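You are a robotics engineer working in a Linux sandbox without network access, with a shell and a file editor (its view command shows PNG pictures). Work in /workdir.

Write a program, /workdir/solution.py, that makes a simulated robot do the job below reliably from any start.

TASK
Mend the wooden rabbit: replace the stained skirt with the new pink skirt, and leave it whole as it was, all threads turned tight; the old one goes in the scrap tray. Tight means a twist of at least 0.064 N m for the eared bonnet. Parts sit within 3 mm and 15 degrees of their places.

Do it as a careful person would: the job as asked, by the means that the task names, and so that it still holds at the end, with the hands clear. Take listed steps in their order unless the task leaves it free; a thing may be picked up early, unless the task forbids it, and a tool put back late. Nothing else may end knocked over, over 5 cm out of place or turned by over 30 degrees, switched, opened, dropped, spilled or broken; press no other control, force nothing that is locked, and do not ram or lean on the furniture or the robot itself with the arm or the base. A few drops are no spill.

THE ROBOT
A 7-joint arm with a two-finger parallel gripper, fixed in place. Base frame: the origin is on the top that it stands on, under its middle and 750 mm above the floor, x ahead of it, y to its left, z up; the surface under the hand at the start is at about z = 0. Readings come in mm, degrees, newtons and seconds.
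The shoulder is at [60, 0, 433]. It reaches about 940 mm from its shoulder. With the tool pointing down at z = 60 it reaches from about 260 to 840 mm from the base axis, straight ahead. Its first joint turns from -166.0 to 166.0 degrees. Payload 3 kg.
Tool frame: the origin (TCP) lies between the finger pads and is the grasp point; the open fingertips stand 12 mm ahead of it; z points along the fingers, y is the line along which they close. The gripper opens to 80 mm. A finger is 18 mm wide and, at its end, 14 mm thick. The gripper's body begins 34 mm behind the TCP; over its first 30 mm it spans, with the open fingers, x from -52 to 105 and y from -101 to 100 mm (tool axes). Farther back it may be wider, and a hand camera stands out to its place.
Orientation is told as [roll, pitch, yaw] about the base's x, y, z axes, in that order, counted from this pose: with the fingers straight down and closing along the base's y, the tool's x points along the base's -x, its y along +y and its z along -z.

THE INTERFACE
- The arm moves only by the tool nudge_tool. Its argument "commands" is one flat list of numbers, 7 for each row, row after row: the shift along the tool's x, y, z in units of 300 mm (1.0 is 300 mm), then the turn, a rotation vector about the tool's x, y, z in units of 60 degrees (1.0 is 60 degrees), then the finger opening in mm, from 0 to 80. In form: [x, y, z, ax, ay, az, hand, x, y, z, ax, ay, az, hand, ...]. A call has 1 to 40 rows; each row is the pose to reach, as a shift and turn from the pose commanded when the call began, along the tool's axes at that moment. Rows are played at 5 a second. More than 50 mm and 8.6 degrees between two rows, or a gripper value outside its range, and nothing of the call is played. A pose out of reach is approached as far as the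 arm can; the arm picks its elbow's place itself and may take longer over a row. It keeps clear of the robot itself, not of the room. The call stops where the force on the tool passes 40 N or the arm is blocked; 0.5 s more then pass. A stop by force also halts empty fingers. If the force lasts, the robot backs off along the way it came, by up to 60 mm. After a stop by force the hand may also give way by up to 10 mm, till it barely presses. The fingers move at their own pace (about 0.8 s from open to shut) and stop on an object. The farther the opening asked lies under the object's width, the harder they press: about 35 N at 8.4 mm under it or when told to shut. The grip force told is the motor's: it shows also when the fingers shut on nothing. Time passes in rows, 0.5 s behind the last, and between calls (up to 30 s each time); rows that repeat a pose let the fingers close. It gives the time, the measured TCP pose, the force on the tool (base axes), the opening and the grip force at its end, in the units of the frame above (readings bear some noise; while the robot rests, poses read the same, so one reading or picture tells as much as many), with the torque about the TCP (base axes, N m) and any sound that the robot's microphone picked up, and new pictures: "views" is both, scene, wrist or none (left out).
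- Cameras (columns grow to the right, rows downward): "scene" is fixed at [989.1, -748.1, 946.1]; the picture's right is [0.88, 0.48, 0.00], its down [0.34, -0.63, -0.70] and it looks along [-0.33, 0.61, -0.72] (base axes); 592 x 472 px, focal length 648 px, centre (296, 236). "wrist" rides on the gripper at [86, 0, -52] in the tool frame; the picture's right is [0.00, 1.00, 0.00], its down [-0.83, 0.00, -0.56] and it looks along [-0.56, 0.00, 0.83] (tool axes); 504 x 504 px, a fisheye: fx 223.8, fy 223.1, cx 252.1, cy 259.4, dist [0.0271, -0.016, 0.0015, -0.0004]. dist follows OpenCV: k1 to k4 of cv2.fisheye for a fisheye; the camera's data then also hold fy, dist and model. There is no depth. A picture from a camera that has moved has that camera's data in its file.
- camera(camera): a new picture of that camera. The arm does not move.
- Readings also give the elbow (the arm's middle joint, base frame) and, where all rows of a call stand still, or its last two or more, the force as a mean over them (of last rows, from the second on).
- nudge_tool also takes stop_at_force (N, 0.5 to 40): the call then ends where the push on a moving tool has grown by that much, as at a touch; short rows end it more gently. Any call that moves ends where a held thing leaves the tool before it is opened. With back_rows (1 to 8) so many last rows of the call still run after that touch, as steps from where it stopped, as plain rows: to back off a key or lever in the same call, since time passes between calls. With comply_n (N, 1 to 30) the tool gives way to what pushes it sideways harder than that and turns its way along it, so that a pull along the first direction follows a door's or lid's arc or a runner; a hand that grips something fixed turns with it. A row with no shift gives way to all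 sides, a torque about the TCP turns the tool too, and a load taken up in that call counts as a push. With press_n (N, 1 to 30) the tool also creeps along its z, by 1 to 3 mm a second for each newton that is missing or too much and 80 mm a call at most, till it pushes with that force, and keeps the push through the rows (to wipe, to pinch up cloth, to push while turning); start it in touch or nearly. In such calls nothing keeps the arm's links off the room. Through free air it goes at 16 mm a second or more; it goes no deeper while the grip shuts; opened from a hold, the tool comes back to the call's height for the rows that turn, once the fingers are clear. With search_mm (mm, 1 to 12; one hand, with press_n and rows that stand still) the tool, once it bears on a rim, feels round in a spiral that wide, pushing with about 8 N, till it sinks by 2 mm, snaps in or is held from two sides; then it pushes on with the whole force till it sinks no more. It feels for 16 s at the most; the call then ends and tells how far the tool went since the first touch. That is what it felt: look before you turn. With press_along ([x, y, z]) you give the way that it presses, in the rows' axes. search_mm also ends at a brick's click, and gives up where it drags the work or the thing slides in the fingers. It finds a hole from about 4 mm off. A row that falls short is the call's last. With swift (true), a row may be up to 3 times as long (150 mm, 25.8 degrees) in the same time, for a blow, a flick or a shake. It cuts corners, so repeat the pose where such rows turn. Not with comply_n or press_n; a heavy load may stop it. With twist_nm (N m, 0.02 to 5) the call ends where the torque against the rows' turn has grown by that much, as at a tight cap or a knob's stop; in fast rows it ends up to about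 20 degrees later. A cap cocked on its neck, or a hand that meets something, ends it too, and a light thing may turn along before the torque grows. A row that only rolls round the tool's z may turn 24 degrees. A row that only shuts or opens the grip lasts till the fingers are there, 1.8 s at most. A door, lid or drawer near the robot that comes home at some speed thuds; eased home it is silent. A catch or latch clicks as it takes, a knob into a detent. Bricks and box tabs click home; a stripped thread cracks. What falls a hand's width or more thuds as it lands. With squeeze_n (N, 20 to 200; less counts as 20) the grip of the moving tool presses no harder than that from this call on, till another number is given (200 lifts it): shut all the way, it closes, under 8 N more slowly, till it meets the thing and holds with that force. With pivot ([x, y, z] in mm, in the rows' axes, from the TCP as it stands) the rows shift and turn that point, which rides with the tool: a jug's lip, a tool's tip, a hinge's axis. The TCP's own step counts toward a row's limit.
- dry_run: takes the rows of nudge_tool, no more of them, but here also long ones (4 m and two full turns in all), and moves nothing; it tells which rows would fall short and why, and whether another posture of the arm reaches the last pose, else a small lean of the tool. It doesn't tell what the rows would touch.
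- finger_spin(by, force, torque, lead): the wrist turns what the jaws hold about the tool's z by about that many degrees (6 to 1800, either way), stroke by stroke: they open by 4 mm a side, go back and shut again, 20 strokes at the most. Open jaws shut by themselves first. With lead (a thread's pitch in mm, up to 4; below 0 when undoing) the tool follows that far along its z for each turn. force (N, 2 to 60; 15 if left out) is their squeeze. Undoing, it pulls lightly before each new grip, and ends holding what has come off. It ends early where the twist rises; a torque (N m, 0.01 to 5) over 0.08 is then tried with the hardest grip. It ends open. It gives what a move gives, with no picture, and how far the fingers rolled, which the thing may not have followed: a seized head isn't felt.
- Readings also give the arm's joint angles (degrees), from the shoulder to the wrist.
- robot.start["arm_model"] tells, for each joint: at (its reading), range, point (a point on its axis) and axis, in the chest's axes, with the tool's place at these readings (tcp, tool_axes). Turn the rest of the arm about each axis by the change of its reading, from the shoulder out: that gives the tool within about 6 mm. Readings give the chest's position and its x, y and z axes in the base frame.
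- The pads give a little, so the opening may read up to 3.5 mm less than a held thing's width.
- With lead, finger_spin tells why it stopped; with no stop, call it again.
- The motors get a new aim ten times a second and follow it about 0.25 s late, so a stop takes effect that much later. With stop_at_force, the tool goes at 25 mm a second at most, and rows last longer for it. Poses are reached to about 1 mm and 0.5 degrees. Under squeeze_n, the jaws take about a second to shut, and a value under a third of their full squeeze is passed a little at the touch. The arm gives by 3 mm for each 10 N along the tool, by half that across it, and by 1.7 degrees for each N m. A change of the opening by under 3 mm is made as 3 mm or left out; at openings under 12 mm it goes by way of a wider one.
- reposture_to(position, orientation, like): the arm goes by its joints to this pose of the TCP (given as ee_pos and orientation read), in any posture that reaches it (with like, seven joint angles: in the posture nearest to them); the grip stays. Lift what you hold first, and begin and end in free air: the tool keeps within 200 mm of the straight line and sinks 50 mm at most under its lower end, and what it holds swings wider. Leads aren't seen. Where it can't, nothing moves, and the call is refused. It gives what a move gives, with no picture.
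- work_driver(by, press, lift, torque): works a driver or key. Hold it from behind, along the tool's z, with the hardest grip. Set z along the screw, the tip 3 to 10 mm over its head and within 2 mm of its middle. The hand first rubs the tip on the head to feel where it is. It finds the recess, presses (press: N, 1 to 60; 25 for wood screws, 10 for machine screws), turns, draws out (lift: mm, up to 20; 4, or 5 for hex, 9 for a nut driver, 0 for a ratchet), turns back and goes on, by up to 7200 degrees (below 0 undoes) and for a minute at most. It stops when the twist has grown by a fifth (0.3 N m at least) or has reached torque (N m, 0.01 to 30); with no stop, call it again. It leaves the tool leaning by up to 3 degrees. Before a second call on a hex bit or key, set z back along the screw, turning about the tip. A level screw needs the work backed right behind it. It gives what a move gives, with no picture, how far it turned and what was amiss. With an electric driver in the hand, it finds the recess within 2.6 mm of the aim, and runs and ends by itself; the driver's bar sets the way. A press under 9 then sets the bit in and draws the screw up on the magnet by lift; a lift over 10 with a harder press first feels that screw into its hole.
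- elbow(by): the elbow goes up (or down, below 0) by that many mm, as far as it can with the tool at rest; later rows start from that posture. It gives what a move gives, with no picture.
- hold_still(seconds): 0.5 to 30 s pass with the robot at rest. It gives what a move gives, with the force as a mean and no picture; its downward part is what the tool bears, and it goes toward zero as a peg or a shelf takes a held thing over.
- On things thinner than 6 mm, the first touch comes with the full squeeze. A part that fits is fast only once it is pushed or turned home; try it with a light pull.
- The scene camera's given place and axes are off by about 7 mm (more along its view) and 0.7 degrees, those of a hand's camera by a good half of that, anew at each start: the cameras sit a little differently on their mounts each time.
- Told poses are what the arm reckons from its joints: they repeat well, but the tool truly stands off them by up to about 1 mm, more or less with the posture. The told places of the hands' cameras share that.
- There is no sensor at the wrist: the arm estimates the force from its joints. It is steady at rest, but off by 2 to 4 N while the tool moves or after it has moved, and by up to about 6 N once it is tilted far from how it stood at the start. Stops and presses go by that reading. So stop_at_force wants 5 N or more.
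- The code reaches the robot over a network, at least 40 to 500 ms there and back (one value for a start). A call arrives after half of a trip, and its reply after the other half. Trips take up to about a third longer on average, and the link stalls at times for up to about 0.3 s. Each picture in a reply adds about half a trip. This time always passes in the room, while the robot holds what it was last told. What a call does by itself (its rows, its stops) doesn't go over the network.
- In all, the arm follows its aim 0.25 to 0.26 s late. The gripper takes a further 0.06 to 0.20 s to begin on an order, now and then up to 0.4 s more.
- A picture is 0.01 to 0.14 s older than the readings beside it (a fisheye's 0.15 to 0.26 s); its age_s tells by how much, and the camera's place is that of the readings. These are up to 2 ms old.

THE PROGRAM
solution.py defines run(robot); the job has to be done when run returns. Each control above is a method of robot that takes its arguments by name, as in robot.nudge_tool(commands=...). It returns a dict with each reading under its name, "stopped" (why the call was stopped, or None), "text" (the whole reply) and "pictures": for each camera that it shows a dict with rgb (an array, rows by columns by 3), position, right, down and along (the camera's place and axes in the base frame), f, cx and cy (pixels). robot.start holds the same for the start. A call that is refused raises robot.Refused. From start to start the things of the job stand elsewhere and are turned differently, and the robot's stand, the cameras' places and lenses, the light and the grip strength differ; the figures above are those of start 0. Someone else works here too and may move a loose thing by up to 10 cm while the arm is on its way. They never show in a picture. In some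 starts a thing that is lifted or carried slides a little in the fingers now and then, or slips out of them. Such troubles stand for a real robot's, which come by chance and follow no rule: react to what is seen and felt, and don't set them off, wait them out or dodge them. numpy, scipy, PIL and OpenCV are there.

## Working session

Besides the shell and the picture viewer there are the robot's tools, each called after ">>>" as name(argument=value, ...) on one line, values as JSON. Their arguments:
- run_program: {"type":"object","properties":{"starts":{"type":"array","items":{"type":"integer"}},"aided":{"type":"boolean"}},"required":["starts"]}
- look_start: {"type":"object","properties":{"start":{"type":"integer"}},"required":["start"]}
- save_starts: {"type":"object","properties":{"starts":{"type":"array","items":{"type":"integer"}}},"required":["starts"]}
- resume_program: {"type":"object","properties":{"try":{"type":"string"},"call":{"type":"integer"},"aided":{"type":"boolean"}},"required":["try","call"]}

Start 0 reads:
time: 0.0
ee_pos: [481.3, -63.3, 302.2]
orientation: [0.0, 0.0, 0.0]
force: [0.0, 0.0, 0.0]
ft_torque: [0.0, 0.0, 0.0]
width: 79.9
finger_force: 0.0
joint angles: [16.1, -9.6, -25.3, 150.0, -6.5, 38.8, -3.8]
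elbow: [90.1, -27.9, 757.0]
chest position: [-0.0, 0.0, 433.0]
chest axes: [[1.0, -0.0002, 0.0], [0.0002, 1.0, 0.0], [0.0, 0.0, 1.0]]
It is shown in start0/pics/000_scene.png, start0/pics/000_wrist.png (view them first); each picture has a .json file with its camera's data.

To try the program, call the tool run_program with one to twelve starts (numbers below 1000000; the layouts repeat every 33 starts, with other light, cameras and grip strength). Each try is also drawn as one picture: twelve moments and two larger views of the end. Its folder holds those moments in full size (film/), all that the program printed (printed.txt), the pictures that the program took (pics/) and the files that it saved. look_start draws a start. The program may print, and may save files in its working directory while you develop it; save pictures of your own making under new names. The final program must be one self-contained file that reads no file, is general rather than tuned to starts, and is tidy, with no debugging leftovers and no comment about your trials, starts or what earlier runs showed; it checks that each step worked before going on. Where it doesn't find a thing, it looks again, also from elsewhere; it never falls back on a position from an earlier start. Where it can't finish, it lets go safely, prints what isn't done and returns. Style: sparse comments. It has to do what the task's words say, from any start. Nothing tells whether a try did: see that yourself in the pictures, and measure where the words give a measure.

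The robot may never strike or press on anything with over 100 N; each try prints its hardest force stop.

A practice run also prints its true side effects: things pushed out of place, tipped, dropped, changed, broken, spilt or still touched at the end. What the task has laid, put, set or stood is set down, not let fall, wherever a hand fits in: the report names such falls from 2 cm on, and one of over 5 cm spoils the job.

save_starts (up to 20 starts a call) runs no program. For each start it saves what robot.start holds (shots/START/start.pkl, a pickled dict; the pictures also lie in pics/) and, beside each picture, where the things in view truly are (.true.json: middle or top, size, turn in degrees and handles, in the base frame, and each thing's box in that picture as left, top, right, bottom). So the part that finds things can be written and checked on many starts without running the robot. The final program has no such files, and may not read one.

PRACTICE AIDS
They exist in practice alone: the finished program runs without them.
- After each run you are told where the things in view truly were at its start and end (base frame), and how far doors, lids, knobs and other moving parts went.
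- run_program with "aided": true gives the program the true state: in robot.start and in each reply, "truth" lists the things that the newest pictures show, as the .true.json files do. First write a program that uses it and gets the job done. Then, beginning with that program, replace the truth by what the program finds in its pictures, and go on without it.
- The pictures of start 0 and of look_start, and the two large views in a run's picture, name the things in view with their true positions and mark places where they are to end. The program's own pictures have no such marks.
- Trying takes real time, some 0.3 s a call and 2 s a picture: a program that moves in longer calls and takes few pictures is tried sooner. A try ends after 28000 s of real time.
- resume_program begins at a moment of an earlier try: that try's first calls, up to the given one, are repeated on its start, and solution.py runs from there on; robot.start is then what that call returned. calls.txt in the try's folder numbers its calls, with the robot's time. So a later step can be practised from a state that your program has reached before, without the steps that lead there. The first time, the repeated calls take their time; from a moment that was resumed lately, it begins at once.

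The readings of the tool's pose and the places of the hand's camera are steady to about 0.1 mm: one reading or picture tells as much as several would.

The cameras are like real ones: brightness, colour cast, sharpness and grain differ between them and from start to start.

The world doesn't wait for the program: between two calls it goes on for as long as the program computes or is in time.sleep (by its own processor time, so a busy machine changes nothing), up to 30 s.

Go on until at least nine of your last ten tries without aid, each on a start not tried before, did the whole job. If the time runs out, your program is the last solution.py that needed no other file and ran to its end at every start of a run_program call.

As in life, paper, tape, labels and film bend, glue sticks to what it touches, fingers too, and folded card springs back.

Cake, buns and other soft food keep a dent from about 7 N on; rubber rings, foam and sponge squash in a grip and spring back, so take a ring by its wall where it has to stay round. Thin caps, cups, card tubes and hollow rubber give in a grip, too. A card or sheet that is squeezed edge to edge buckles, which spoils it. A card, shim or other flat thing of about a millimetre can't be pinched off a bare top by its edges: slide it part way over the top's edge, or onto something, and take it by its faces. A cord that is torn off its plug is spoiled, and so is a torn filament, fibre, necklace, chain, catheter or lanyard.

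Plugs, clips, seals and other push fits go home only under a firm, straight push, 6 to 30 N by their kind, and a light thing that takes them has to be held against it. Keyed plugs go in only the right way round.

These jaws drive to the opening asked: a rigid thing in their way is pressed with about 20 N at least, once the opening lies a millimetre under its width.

```bash
cd /workdir; ls -laR . | head -50; cat start0/pics/*.json; nproc; free -g; python3 -c "import sys,numpy,scipy,cv2,PIL;print(sys.version,numpy.__version__,scipy.__version__,cv2.__version__,PIL.__version__)"; pip list 2>/dev/null
```

```text
.:
total 16
drwxr-xr-x  4 agent agent 4096 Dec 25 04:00 .
drwxr-xr-x 22 root  root  4096 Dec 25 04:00 ..
drwxr-xr-x  2 agent agent 4096 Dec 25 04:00 pics
drwxr-xr-x  3 agent agent 4096 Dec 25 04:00 start0

./pics:
total 8
drwxr-xr-x 2 agent agent 4096 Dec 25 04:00 .
drwxr-xr-x 4 agent agent 4096 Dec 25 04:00 ..

./start0:
total 12
drwxr-xr-x 3 agent agent 4096 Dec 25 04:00 .
drwxr-xr-x 4 agent agent 4096 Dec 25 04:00 ..
drwxr-xr-x 2 agent agent 4096 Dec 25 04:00 pics

./start0/pics:
total 776
drwxr-xr-x 2 agent agent   4096 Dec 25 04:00 .
drwxr-xr-x 3 agent agent   4096 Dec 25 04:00 ..
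-rw-r--r-- 1 agent agent    195 Jan  1  1970 000_scene.json
-rw-r--r-- 1 agent agent 425120 Jan  1  1970 000_scene.png
-rw-r--r-- 1 agent agent    266 Jan  1  1970 000_wrist.json
-rw-r--r-- 1 agent agent 351235 Jan  1  1970 000_wrist.png
{"position": [989.1, -748.1, 946.1], "right": [0.8795, 0.4759, 0.0], "down": [0.3404, -0.6291, -0.6988], "along": [-0.3326, 0.6146, -0.7153], "f": 648.4, "cx": 296.0, "cy": 236.0, "age_s": 0.029}{"position": [395.0, -63.6, 354.6], "right": [-0.0, 1.0, -0.0017], "down": [0.8275, 0.001, 0.5615], "along": [0.5615, -0.0015, -0.8275], "f": 223.8, "cx": 252.1, "cy": 259.4, "fy": 223.1, "dist": [0.0271, -0.016, 0.0015, -0.0004], "model": "fisheye", "age_s": 0.155}2
               total        used        free      shared  buff/cache   available
Mem:               3           0           3           0           0           3
Swap:              0           0           0
3.13.15 (main, Aug  5 2026, 12:25:43) [GCC 15.3.0] 2.3.5 1.16.1 4.12.0 12.3.0
```

View /workdir/start0/pics/000_scene.png

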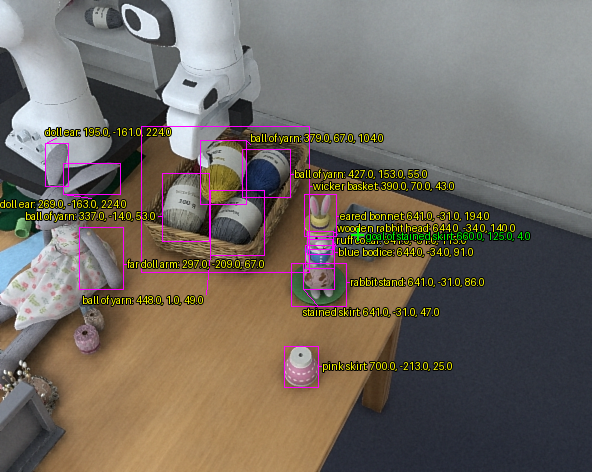

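View /workdir/start0/pics/000_wrist.png

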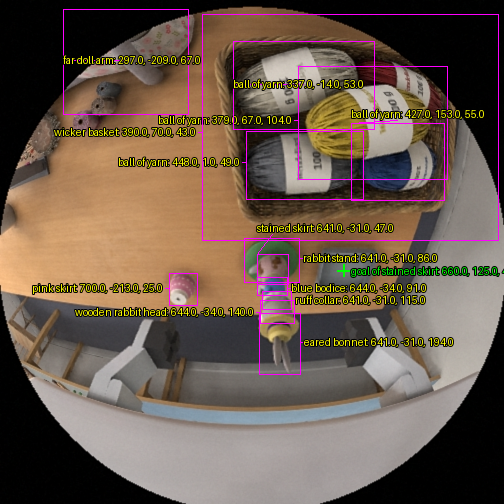

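>>> save_starts(starts=[0,1,2,3,4,5,6,7,8,9,10,11,12,13,14,15,16,17,18,19])

```text
shots/0: start.pkl, pics/000_scene.true.json, pics/000_wrist.true.json
shots/1: start.pkl, pics/000_scene.true.json, pics/000_wrist.true.json
shots/2: start.pkl, pics/000_scene.true.json, pics/000_wrist.true.json
shots/3: start.pkl, pics/000_scene.true.json, pics/000_wrist.true.json
shots/4: start.pkl, pics/000_scene.true.json, pics/000_wrist.true.json
shots/5: start.pkl, pics/000_scene.true.json, pics/000_wrist.true.json
shots/6: start.pkl, pics/000_scene.true.json, pics/000_wrist.true.json
shots/7: start.pkl, pics/000_scene.true.json, pics/000_wrist.true.json
shots/8: start.pkl, pics/000_scene.true.json, pics/000_wrist.true.json
shots/9: start.pkl, pics/000_scene.true.json, pics/000_wrist.true.json
shots/10: start.pkl, pics/000_scene.true.json, pics/000_wrist.true.json
shots/11: start.pkl, pics/000_scene.true.json, pics/000_wrist.true.json
shots/12: start.pkl, pics/000_scene.true.json, pics/000_wrist.true.json
shots/13: start.pkl, pics/000_scene.true.json, pics/000_wrist.true.json
shots/14: start.pkl, pics/000_scene.true.json, pics/000_wrist.true.json
shots/15: start.pkl, pics/000_scene.true.json, pics/000_wrist.true.json
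shots/16: start.pkl, pics/000_scene.true.json, pics/000_wrist.true.json
shots/17: start.pkl, pics/000_scene.true.json, pics/000_wrist.true.json
shots/18: start.pkl, pics/000_scene.true.json, pics/000_wrist.true.json
shots/19: start.pkl, pics/000_scene.true.json, pics/000_wrist.true.json
```

```bash
cd /workdir; ls -R shots/0; cat shots/0/pics/000_scene.true.json; echo; cat shots/0/pics/000_wrist.true.json; python3 -c "
import pickle
d=pickle.load(open('shots/0/start.pkl','rb'))
for k,v in d.items():
    if k=='pictures':
        for c,p in v.items(): print(c,{a:(b if a!='rgb' else b.shape) for a,b in p.items()})
    else: print(k,':',v)
"
```

```text
shots/0:
pics
start.pkl

shots/0/pics:
000_scene.json
000_scene.png
000_scene.true.json
000_wrist.json
000_wrist.png
000_wrist.true.json
{"time_s": 0.0, "things": [{"name": "rabbit stand", "centre": [641.0, -31.0, 86.0], "size": [104.0, 104.0, 171.0], "yaw": 39.0, "tilt": 0, "foot_top_z": [0.0, 171.0], "box": [291, 263, 346, 306]}, {"name": "pink skirt", "centre": [700.0, -213.0, 25.0], "size": [56.0, 56.0, 50.0], "yaw": 13.0, "tilt": 0, "foot_top_z": [0.0, 50.0], "box": [284, 346, 318, 387]}, {"name": "blue bodice", "centre": [644.0, -34.0, 91.0], "size": [55.0, 42.0, 38.0], "yaw": 39.0, "tilt": 0, "foot_top_z": [72.0, 110.0], "box": [305, 245, 334, 268]}, {"name": "ruff collar", "centre": [641.0, -31.0, 115.0], "size": [44.0, 44.0, 10.0], "yaw": 39.0, "tilt": 0, "foot_top_z": [110.0, 120.0], "box": [307, 239, 332, 254]}, {"name": "wooden rabbit head", "centre": [644.0, -34.0, 140.0], "size": [45.0, 52.0, 40.0], "yaw": 39.0, "tilt": 0, "foot_top_z": [120.0, 160.0], "box": [307, 231, 333, 249]}, {"name": "eared bonnet", "centre": [641.0, -31.0, 194.0], "size": [54.0, 54.0, 66.0], "yaw": 39.0, "tilt": 0, "foot_top_z": [161.0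, 227.0], "box": [304, 194, 336, 236]}, {"name": "stained skirt", "centre": [641.0, -31.0, 47.0], "size": [56.0, 56.0, 50.0], "yaw": 39.0, "tilt": 0, "foot_top_z": [22.0, 72.0], "box": [303, 263, 334, 289]}, {"name": "scrap tray", "top": [660.0, 125.0, 4.0], "size": [114.0, 94.0], "yaw": 90.0}, {"name": "doll ear", "centre": [269.0, -163.0, 224.0], "moves": "turns", "axis": [-0.84, 0.54, 0.0], "pivot": [245.0, -200.0, 209.0], "now": 0.1, "shut_open": [-60.0, 60.0], "box": [63, 163, 120, 194]}, {"name": "ball of yarn", "centre": [379.0, 67.0, 104.0], "size": [155.0, 82.0, 78.0], "yaw": -70.0, "tilt": 9, "foot_top_z": [59.0, 149.0], "box": [200, 140, 246, 204]}, {"name": "ball of yarn", "centre": [448.0, 1.0, 49.0], "size": [155.0, 82.0, 78.0], "yaw": -83.0, "tilt": 4, "foot_top_z": [5.0, 93.0], "box": [210, 190, 264, 255]}, {"name": "ball of yarn", "centre": [337.0, -14.0, 53.0], "size": [155.0, 82.0, 78.0], "yaw": 110.0, "tilt": 14, "foot_top_z": [-4.0, 110.0], "box": [162, 173, 209, 241]}, {"name": "doll ear", "centre": [195.0, -161.0, 224.0], "moves": "turns", "axis": [-0.87, -0.49, 0.0], "pivot": [217.0, -200.0, 209.0], "now": 0.1, "shut_open": [-60.0, 60.0], "box": [45, 143, 68, 186]}, {"name": "wicker basket", "centre": [390.0, 70.0, 43.0], "size": [340.0, 245.0, 85.0], "yaw": -82.0, "tilt": 0, "foot_top_z": [0.0, 85.0], "box": [141, 126, 309, 272]}, {"name": "far doll arm", "centre": [297.0, -209.0, 67.0], "moves": "turns", "axis": [-1.0, 0.03, 0.0], "pivot": [272.0, -209.0, 132.0], "now": 0.0, "shut_open": [-40.0, 170.0], "box": [79, 227, 123, 289]}, {"name": "ball of yarn", "centre": [427.0, 153.0, 55.0], "size": [155.0, 82.0, 78.0], "yaw": 99.0, "tilt": 17, "foot_top_z": [-7.0, 117.0], "box": [242, 149, 290, 197]}]}
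{"time_s": 0.0, "things": [{"name": "rabbit stand", "centre": [641.0, -31.0, 86.0], "size": [104.0, 104.0, 171.0], "yaw": 39.0, "tilt": 0, "foot_top_z": [0.0, 171.0], "box": [244, 238, 299, 282]}, {"name": "pink skirt", "centre": [700.0, -213.0, 25.0], "size": [56.0, 56.0, 50.0], "yaw": 13.0, "tilt": 0, "foot_top_z": [0.0, 50.0], "box": [169, 273, 197, 305]}, {"name": "blue bodice", "centre": [644.0, -34.0, 91.0], "size": [55.0, 42.0, 38.0], "yaw": 39.0, "tilt": 0, "foot_top_z": [72.0, 110.0], "box": [257, 277, 287, 295]}, {"name": "ruff collar", "centre": [641.0, -31.0, 115.0], "size": [44.0, 44.0, 10.0], "yaw": 39.0, "tilt": 0, "foot_top_z": [110.0, 120.0], "box": [262, 291, 291, 309]}, {"name": "wooden rabbit head", "centre": [644.0, -34.0, 140.0], "size": [45.0, 52.0, 40.0], "yaw": 39.0, "tilt": 0, "foot_top_z": [120.0, 160.0], "box": [260, 300, 294, 323]}, {"name": "eared bonnet", "centre": [641.0, -31.0, 194.0], "size": [54.0, 54.0, 66.0], "yaw": 39.0, "tilt": 0, "foot_top_z": [161.0, 227.0], "box": [259, 313, 300, 374]}, {"name": "stained skirt", "centre": [641.0, -31.0, 47.0], "size": [56.0, 56.0, 50.0], "yaw": 39.0, "tilt": 0, "foot_top_z": [22.0, 72.0], "box": [257, 254, 288, 284]}, {"name": "scrap tray", "top": [660.0, 125.0, 4.0], "size": [114.0, 94.0], "yaw": 90.0}, {"name": "doll ear", "centre": [269.0, -163.0, 224.0], "moves": "turns", "axis": [-0.84, 0.54, 0.0], "pivot": [245.0, -200.0, 209.0], "now": 0.1, "shut_open": [-60.0, 60.0]}, {"name": "ball of yarn", "centre": [379.0, 67.0, 104.0], "size": [155.0, 82.0, 78.0], "yaw": -70.0, "tilt": 9, "foot_top_z": [59.0, 149.0], "box": [298, 66, 447, 179]}, {"name": "ball of yarn", "centre": [448.0, 1.0, 49.0], "size": [155.0, 82.0, 78.0], "yaw": -83.0, "tilt": 4, "foot_top_z": [5.0, 93.0], "box": [246, 131, 363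, 199]}, {"name": "ball of yarn", "centre": [337.0, -14.0, 53.0], "size": [155.0, 82.0, 78.0], "yaw": 110.0, "tilt": 14, "foot_top_z": [-4.0, 110.0], "box": [233, 41, 374, 129]}, {"name": "doll ear", "centre": [195.0, -161.0, 224.0], "moves": "turns", "axis": [-0.87, -0.49, 0.0], "pivot": [217.0, -200.0, 209.0], "now": 0.1, "shut_open": [-60.0, 60.0]}, {"name": "wicker basket", "centre": [390.0, 70.0, 43.0], "size": [340.0, 245.0, 85.0], "yaw": -82.0, "tilt": 0, "foot_top_z": [0.0, 85.0], "box": [202, 14, 498, 240]}, {"name": "far doll arm", "centre": [297.0, -209.0, 67.0], "moves": "turns", "axis": [-1.0, 0.03, 0.0], "pivot": [272.0, -209.0, 132.0], "now": 0.0, "shut_open": [-40.0, 170.0], "box": [63, 9, 188, 114]}, {"name": "ball of yarn", "centre": [427.0, 153.0, 55.0], "size": [155.0, 82.0, 78.0], "yaw": 99.0, "tilt": 17, "foot_top_z": [-7.0, 117.0], "box": [351, 123, 444, 200]}]}stopped : None
text : time: 0.0
ee_pos: [481.3, -63.3, 302.2]
orientation: [0.0, 0.0, 0.0]
force: [0.0, 0.0, 0.0]
ft_torque: [0.0, 0.0, 0.0]
width: 79.9
finger_force: 0.0
joint angles: [16.1, -9.6, -25.3, 150.0, -6.5, 38.8, -3.8]
elbow: [90.1, -27.9, 757.0]
chest position: [-0.0, 0.0, 433.0]
chest axes: [[1.0, -0.0002, 0.0], [0.0002, 1.0, 0.0], [0.0, 0.0, 1.0]]
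time : 0.0
ee_pos : [481.3, -63.3, 302.2]
orientation : [0.0, 0.0, 0.0]
force : [0.0, 0.0, 0.0]
ft_torque : [0.0, 0.0, 0.0]
width : 79.9
finger_force : 0.0
joint angles : [16.1, -9.6, -25.3, 150.0, -6.5, 38.8, -3.8]
elbow : [90.1, -27.9, 757.0]
chest position : [-0.0, 0.0, 433.0]
chest axes : [[1.0, -0.0002, 0.0], [0.0002, 1.0, 0.0], [0.0, 0.0, 1.0]]
scene {'position': array([ 989.1, -748.1,  946.1]), 'right': array([0.8795, 0.4759, 0.    ]), 'down': array([ 0.3404, -0.6291, -0.6988]), 'along': array([-0.3326,  0.6146, -0.7153]), 'f': 648.4, 'cx': 296.0, 'cy': 236.0, 'age_s': 0.029, 'rgb': (472, 592, 3)}
wrist {'position': array([395. , -63.6, 354.6]), 'right': array([-0.    ,  1.    , -0.0017]), 'down': array([0.8275, 0.001 , 0.5615]), 'along': array([ 0.5615, -0.0015, -0.8275]), 'f': 223.8, 'cx': 252.1, 'cy': 259.4, 'fy': 223.1, 'dist': array([ 0.0271, -0.016 ,  0.0015, -0.0004]), 'model': 'fisheye', 'age_s': 0.155, 'rgb': (504, 504, 3)}
arm_model : {'at': [16.13, -9.56, -25.29, 150.02, -6.52, 38.83, -3.78], 'range': [[-164.0, 164.0], [-99.0, 99.0], [-164.0, 164.0], [6.0, 174.0], [-164.0, 164.0], [-33.0, 179.0], [-209.0, 119.0]], 'point': [[60.0, 0.0, 0.0], [60.0, 0.0, 0.0], [9.6, -14.6, 311.6], [90.0, -28.0, 324.0], [393.3, -57.4, 76.2], [393.3, -57.4, 76.2], [481.1, -63.2, -30.8]], 'axis': [[0.0, 0.0, 1.0], [-0.2779, 0.9606, 0.0], [-0.1596, -0.0462, 0.9861], [0.1535, 0.9856, 0.071], [0.6255, -0.0413, -0.7791], [0.0656, 0.9979, -0.0002], [-0.0001, -0.0002, -1.0]], 'slides': [False, False, False, False, False, False, False], 'tcp': [481.1, -63.2, -130.8], 'tool_axes': [[-1.0, -0.0003, 0.0001], [-0.0003, 1.0, -0.0002], [-0.0001, -0.0002, -1.0]]}
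```

>>> save_starts(starts=[20,21,22,23,24,25,26,27,28,29,30,31,32])

```text
shots/20: start.pkl, pics/000_scene.true.json, pics/000_wrist.true.json
shots/21: start.pkl, pics/000_scene.true.json, pics/000_wrist.true.json
shots/22: start.pkl, pics/000_scene.true.json, pics/000_wrist.true.json
shots/23: start.pkl, pics/000_scene.true.json, pics/000_wrist.true.json
shots/24: start.pkl, pics/000_scene.true.json, pics/000_wrist.true.json
shots/25: start.pkl, pics/000_scene.true.json, pics/000_wrist.true.json
shots/26: start.pkl, pics/000_scene.true.json, pics/000_wrist.true.json
shots/27: start.pkl, pics/000_scene.true.json, pics/000_wrist.true.json
shots/28: start.pkl, pics/000_scene.true.json, pics/000_wrist.true.json
shots/29: start.pkl, pics/000_scene.true.json, pics/000_wrist.true.json
shots/30: start.pkl, pics/000_scene.true.json, pics/000_wrist.true.json
shots/31: start.pkl, pics/000_scene.true.json, pics/000_wrist.true.json
shots/32: start.pkl, pics/000_scene.true.json, pics/000_wrist.true.json
```

```bash
cd /workdir; mkdir -p dev view; cat > dev/summ.py <<'E'
import pickle,json,numpy as np
from PIL import Image
keys=['rabbit stand','pink skirt','scrap tray','eared bonnet','wooden rabbit head','blue bodice','stained skirt','ruff collar']
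for s in range(33):
    d=pickle.load(open(f'shots/{s}/start.pkl','rb'))
    T={}
    for c in ['scene','wrist']:
        for t in json.load(open(f'shots/{s}/pics/000_{c}.true.json'))['things']:
            T.setdefault(t['name'],t)
    print(s,d['ee_pos'],d['orientation'],'cam',d['pictures']['scene']['position'],d['pictures']['scene']['f'],d['pictures']['scene']['rgb'].shape,d['pictures']['wrist']['f'])
    for k in keys:
        if k in T: print('    ',k,T[k].get('centre',T[k].get('top')),T[k]['size'],T[k]['yaw'])
        else: print('    ',k,'MISSING')
    print('     others',sorted(set(T)-set(keys)))
E
python3 dev/summ.py > view/summ.txt; head -120 view/summ.txt
python3 - <<'E'
import pickle,numpy as np,cv2
for c in ['scene','wrist']:
  for g in range(3):
    ims=[]
    for s in range(g*12,min(33,g*12+12)):
        d=pickle.load(open(f'/workdir/shots/{s}/start.pkl','rb'))
        im=d['pictures'][c]['rgb'][:,:,::-1].copy()
        im=cv2.resize(im,(592,472) if c=='scene' else (504,504))
        cv2.putText(im,str(s),(5,25),0,0.9,(0,255,0),2)
        ims.append(im)
    while len(ims)<12: ims.append(np.zeros_like(ims[0]))
    cv2.imwrite(f'/workdir/view/{c}_{g}.png',np.vstack([np.hstack(ims[i*4:i*4+4]) for i in range(3)]))
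E
```

```text
0 [481.3, -63.3, 302.2] [0.0, 0.0, 0.0] cam [ 989.1 -748.1  946.1] 648.4 (472, 592, 3) 223.8
     rabbit stand [641.0, -31.0, 86.0] [104.0, 104.0, 171.0] 39.0
     pink skirt [700.0, -213.0, 25.0] [56.0, 56.0, 50.0] 13.0
     scrap tray [660.0, 125.0, 4.0] [114.0, 94.0] 90.0
     eared bonnet [641.0, -31.0, 194.0] [54.0, 54.0, 66.0] 39.0
     wooden rabbit head [644.0, -34.0, 140.0] [45.0, 52.0, 40.0] 39.0
     blue bodice [644.0, -34.0, 91.0] [55.0, 42.0, 38.0] 39.0
     stained skirt [641.0, -31.0, 47.0] [56.0, 56.0, 50.0] 39.0
     ruff collar [641.0, -31.0, 115.0] [44.0, 44.0, 10.0] 39.0
     others ['ball of yarn', 'doll ear', 'far doll arm', 'wicker basket']
1 [422.6, 238.7, 346.1] [0.0, 0.0, -0.1] cam [ 180.  -412.   731.9] 624.9 (472, 592, 3) 223.8
     rabbit stand [719.0, -58.0, 86.0] [104.0, 104.0, 171.0] 89.0
     pink skirt [619.0, -234.0, 25.0] [56.0, 56.0, 50.0] 96.0
     scrap tray [660.0, 125.0, 4.0] [114.0, 94.0] 90.0
     eared bonnet [719.0, -58.0, 194.0] [54.0, 54.0, 66.0] 89.0
     wooden rabbit head [722.0, -58.0, 140.0] [45.0, 52.0, 40.0] 89.0
     blue bodice [722.0, -58.0, 91.0] [55.0, 42.0, 38.0] 89.0
     stained skirt [719.0, -58.0, 47.0] [56.0, 56.0, 50.0] 89.0
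     ruff collar [719.0, -58.0, 115.0] [44.0, 44.0, 10.0] 89.0
     others ['ball of yarn', 'doll ear', 'wicker basket']
2 [412.5, -130.8, 358.8] [0.0, 0.0, 0.0] cam [1038.5  384.2  630.2] 585.8 (472, 592, 3) 223.8
     rabbit stand [666.0, -167.0, 86.0] [104.0, 104.0, 171.0] 70.0
     pink skirt [732.0, -22.0, 25.0] [56.0, 56.0, 50.0] 62.0
     scrap tray [660.0, 125.0, 4.0] [114.0, 94.0] 90.0
     eared bonnet [666.0, -167.0, 194.0] [54.0, 54.0, 66.0] 70.0
     wooden rabbit head [670.0, -168.0, 140.0] [45.0, 52.0, 40.0] 70.0
     blue bodice [670.0, -168.0, 91.0] [55.0, 42.0, 38.0] 70.0
     stained skirt [666.0, -167.0, 47.0] [56.0, 56.0, 50.0] 70.0
     ruff collar [666.0, -167.0, 115.0] [44.0, 44.0, 10.0] 70.0
     others ['ball of yarn', 'doll ear', 'doll skirt', 'far doll arm', 'felt rabbit doll']
3 [338.0, 262.1, 377.5] [0.0, 0.0, -0.1] cam [648.4 605.3 725. ] 610.8 (472, 592, 3) 223.8
     rabbit stand [633.0, -61.0, 86.0] [104.0, 104.0, 171.0] 106.0
     pink skirt [608.0, -181.0, 25.0] [56.0, 56.0, 50.0] -51.0
     scrap tray [660.0, 125.0, 4.0] [114.0, 94.0] 90.0
     eared bonnet [633.0, -61.0, 194.0] [54.0, 54.0, 66.0] 106.0
     wooden rabbit head [637.0, -60.0, 140.0] [45.0, 52.0, 40.0] 106.0
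     blue bodice [637.0, -60.0, 91.0] [55.0, 42.0, 38.0] 106.0
     stained skirt [633.0, -61.0, 47.0] [56.0, 56.0, 50.0] 106.0
     ruff collar [633.0, -61.0, 115.0] [44.0, 44.0, 10.0] 106.0
     others ['ball of yarn', 'wicker basket']
4 [400.1, 390.3, 349.3] [0.0, 0.0, 0.0] cam [ 778.9 1023.7  907.6] 648.4 (472, 592, 3) 223.8
     rabbit stand [617.0, -38.0, 86.0] [104.0, 104.0, 171.0] 68.0
     pink skirt [721.0, -221.0, 25.0] [56.0, 56.0, 50.0] -18.0
     scrap tray [660.0, 125.0, 4.0] [114.0, 94.0] 90.0
     eared bonnet [617.0, -38.0, 194.0] [54.0, 54.0, 66.0] 68.0
     wooden rabbit head [621.0, -39.0, 140.0] [45.0, 52.0, 40.0] 68.0
     blue bodice [621.0, -39.0, 91.0] [55.0, 42.0, 38.0] 68.0
     stained skirt [617.0, -38.0, 47.0] [56.0, 56.0, 50.0] 68.0
     ruff collar [617.0, -38.0, 115.0] [44.0, 44.0, 10.0] 68.0
     others ['ball of yarn']
5 [415.8, 250.4, 395.1] [0.0, -0.1, 0.0] cam [696.  618.  697.3] 625.3 (472, 592, 3) 223.8
     rabbit stand [697.0, -44.0, 86.0] [104.0, 104.0, 171.0] 92.0
     pink skirt [585.0, -176.0, 25.0] [56.0, 56.0, 50.0] -127.0
     scrap tray [660.0, 125.0, 4.0] [114.0, 94.0] 90.0
     eared bonnet [697.0, -44.0, 194.0] [54.0, 54.0, 66.0] 92.0
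     wooden rabbit head [700.0, -44.0, 140.0] [45.0, 52.0, 40.0] 92.0
     blue bodice [700.0, -44.0, 91.0] [55.0, 42.0, 38.0] 92.0
     stained skirt [697.0, -44.0, 47.0] [56.0, 56.0, 50.0] 92.0
     ruff collar [697.0, -44.0, 115.0] [44.0, 44.0, 10.0] 92.0
     others ['ball of yarn', 'wicker basket']
6 [454.7, 245.4, 302.1] [0.0, 0.0, -0.1] cam [1482.2 -427.  1333. ] 648.4 (472, 592, 3) 223.8
     rabbit stand [627.0, -32.0, 86.0] [104.0, 104.0, 171.0] 82.0
     pink skirt [664.0, -219.0, 25.0] [56.0, 56.0, 50.0] -88.0
     scrap tray [660.0, 125.0, 4.0] [114.0, 94.0] 90.0
     eared bonnet [627.0, -32.0, 194.0] [54.0, 54.0, 66.0] 82.0
     wooden rabbit head [631.0, -32.0, 140.0] [45.0, 52.0, 40.0] 82.0
     blue bodice [631.0, -32.0, 91.0] [55.0, 42.0, 38.0] 82.0
     stained skirt [627.0, -32.0, 47.0] [56.0, 56.0, 50.0] 82.0
     ruff collar [627.0, -32.0, 115.0] [44.0, 44.0, 10.0] 82.0
     others ['ball of yarn', 'wicker basket']
7 [273.2, -343.4, 306.8] [0.1, 0.0, 0.0] cam [251.4 528.4 643. ] 648.4 (472, 592, 3) 223.8
     rabbit stand [408.0, -72.0, 86.0] [104.0, 104.0, 171.0] 8.0
     pink skirt [395.0, 54.0, 25.0] [56.0, 56.0, 50.0] -40.0
     scrap tray [575.0, -10.0, 4.0] [114.0, 94.0] 0.0
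     eared bonnet [408.0, -72.0, 194.0] [54.0, 54.0, 66.0] 8.0
     wooden rabbit head [409.0, -76.0, 140.0] [45.0, 52.0, 40.0] 8.0
     blue bodice [409.0, -76.0, 91.0] [55.0, 42.0, 38.0] 8.0
     stained skirt [408.0, -72.0, 47.0] [56.0, 56.0, 50.0] 8.0
     ruff collar [408.0, -72.0, 115.0] [44.0, 44.0, 10.0] 8.0
     others []
8 [464.8, 254.0, 349.9] [0.0, 0.0, 0.0] cam [ 18.5 593.8 707.3] 641.3 (472, 592, 3) 223.8
     rabbit stand [332.0, -31.0, 86.0] [104.0, 104.0, 171.0] -16.0
     pink skirt [261.0, 160.0, 25.0] [56.0, 56.0, 50.0] 66.0
     scrap tray [575.0, -10.0, 4.0] [114.0, 94.0] 0.0
     eared bonnet [332.0, -31.0, 194.0] [54.0, 54.0, 66.0] -16.0
     wooden rabbit head [331.0, -34.0, 140.0] [45.0, 52.0, 40.0] -16.0
     blue bodice [331.0, -34.0, 91.0] [55.0, 42.0, 38.0] -16.0
     stained skirt [332.0, -31.0, 47.0] [56.0, 56.0, 50.0] -16.0
     ruff collar [332.0, -31.0, 115.0] [44.0, 44.0, 10.0] -16.0
     others ['ball of yarn', 'doll ear', 'wicker basket']
9 [478.9, 236.5, 351.1] [0.0, 0.0, 0.0] cam [1139.8  283.6  648.3] 632.7 (472, 592, 3) 223.8
     rabbit stand [679.0, -62.0, 86.0] [104.0, 104.0, 171.0] 149.0
     pink skirt [682.0, -215.0, 25.0] [56.0, 56.0, 50.0] 62.0
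     scrap tray [660.0, 125.0, 4.0] [114.0, 94.0] 90.0
     eared bonnet [679.0, -62.0, 194.0] [54.0, 54.0, 66.0] 149.0
     wooden rabbit head [681.0, -59.0, 140.0] [45.0, 52.0, 40.0] 149.0
     blue bodice [681.0, -59.0, 91.0] [55.0, 42.0, 38.0] 149.0
     stained skirt [679.0, -62.0, 47.0] [56.0, 56.0, 50.0] 149.0
     ruff collar [679.0, -62.0, 115.0] [44.0, 44.0, 10.0] 149.0
     others ['ball of yarn', 'wicker basket']
10 [485.0, -20.9, 307.0] [0.0, 0.0, -0.1] cam [ 652.1 -615.6  509. ] 636.4 (472, 592, 3) 223.8
     rabbit stand [342.0, -2.0, 86.0] [104.0, 104.0, 171.0] -36.0
     pink skirt [172.0, 69.0, 25.0] [56.0, 56.0, 50.0] -104.0
     scrap tray [525.0, -10.0, 4.0] [114.0, 94.0] 0.0
     eared bonnet [342.0, -2.0, 194.0] [54.0, 54.0, 66.0] -36.0
     wooden rabbit head [340.0, -5.0, 140.0] [45.0, 52.0, 40.0] -36.0
     blue bodice [340.0, -5.0, 91.0] [55.0, 42.0, 38.0] -36.0
     stained skirt [342.0, -2.0, 47.0] [56.0, 56.0, 50.0] -36.0
     ruff collar [342.0, -2.0, 115.0] [44.0, 44.0, 10.0] -36.0
     others ['ball of yarn', 'wicker basket']
11 [-105.3, -473.9, 360.1] [0.0, 0.0, 0.0] cam [  124.2 -1207.3   962.7] 648.4 (472, 592, 3) 223.8
     rabbit stand [28.0, -265.0, 86.0] [104.0, 104.0, 171.0] -68.0
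     pink skirt [-50.0, -462.0, 25.0] [56.0, 56.0, 50.0] 9.0
     scrap tray [-10.0, -575.0, 4.0] [114.0, 94.0] -90.0
     eared bonnet [28.0, -265.0, 194.0] [54.0, 54.0, 66.0] -68.0
     wooden rabbit head [24.0, -266.0, 140.0] [45.0, 52.0, 40.0] -68.0
     blue bodice [24.0, -266.0, 91.0] [55.0, 42.0, 38.0] -68.0
     stained skirt [28.0, -265.0, 47.0] [56.0, 56.0, 50.0] -68.0
     ruff collar [28.0, -265.0, 115.0] [44.0, 44.0, 10.0] -68.0
     others ['ball of yarn']
```

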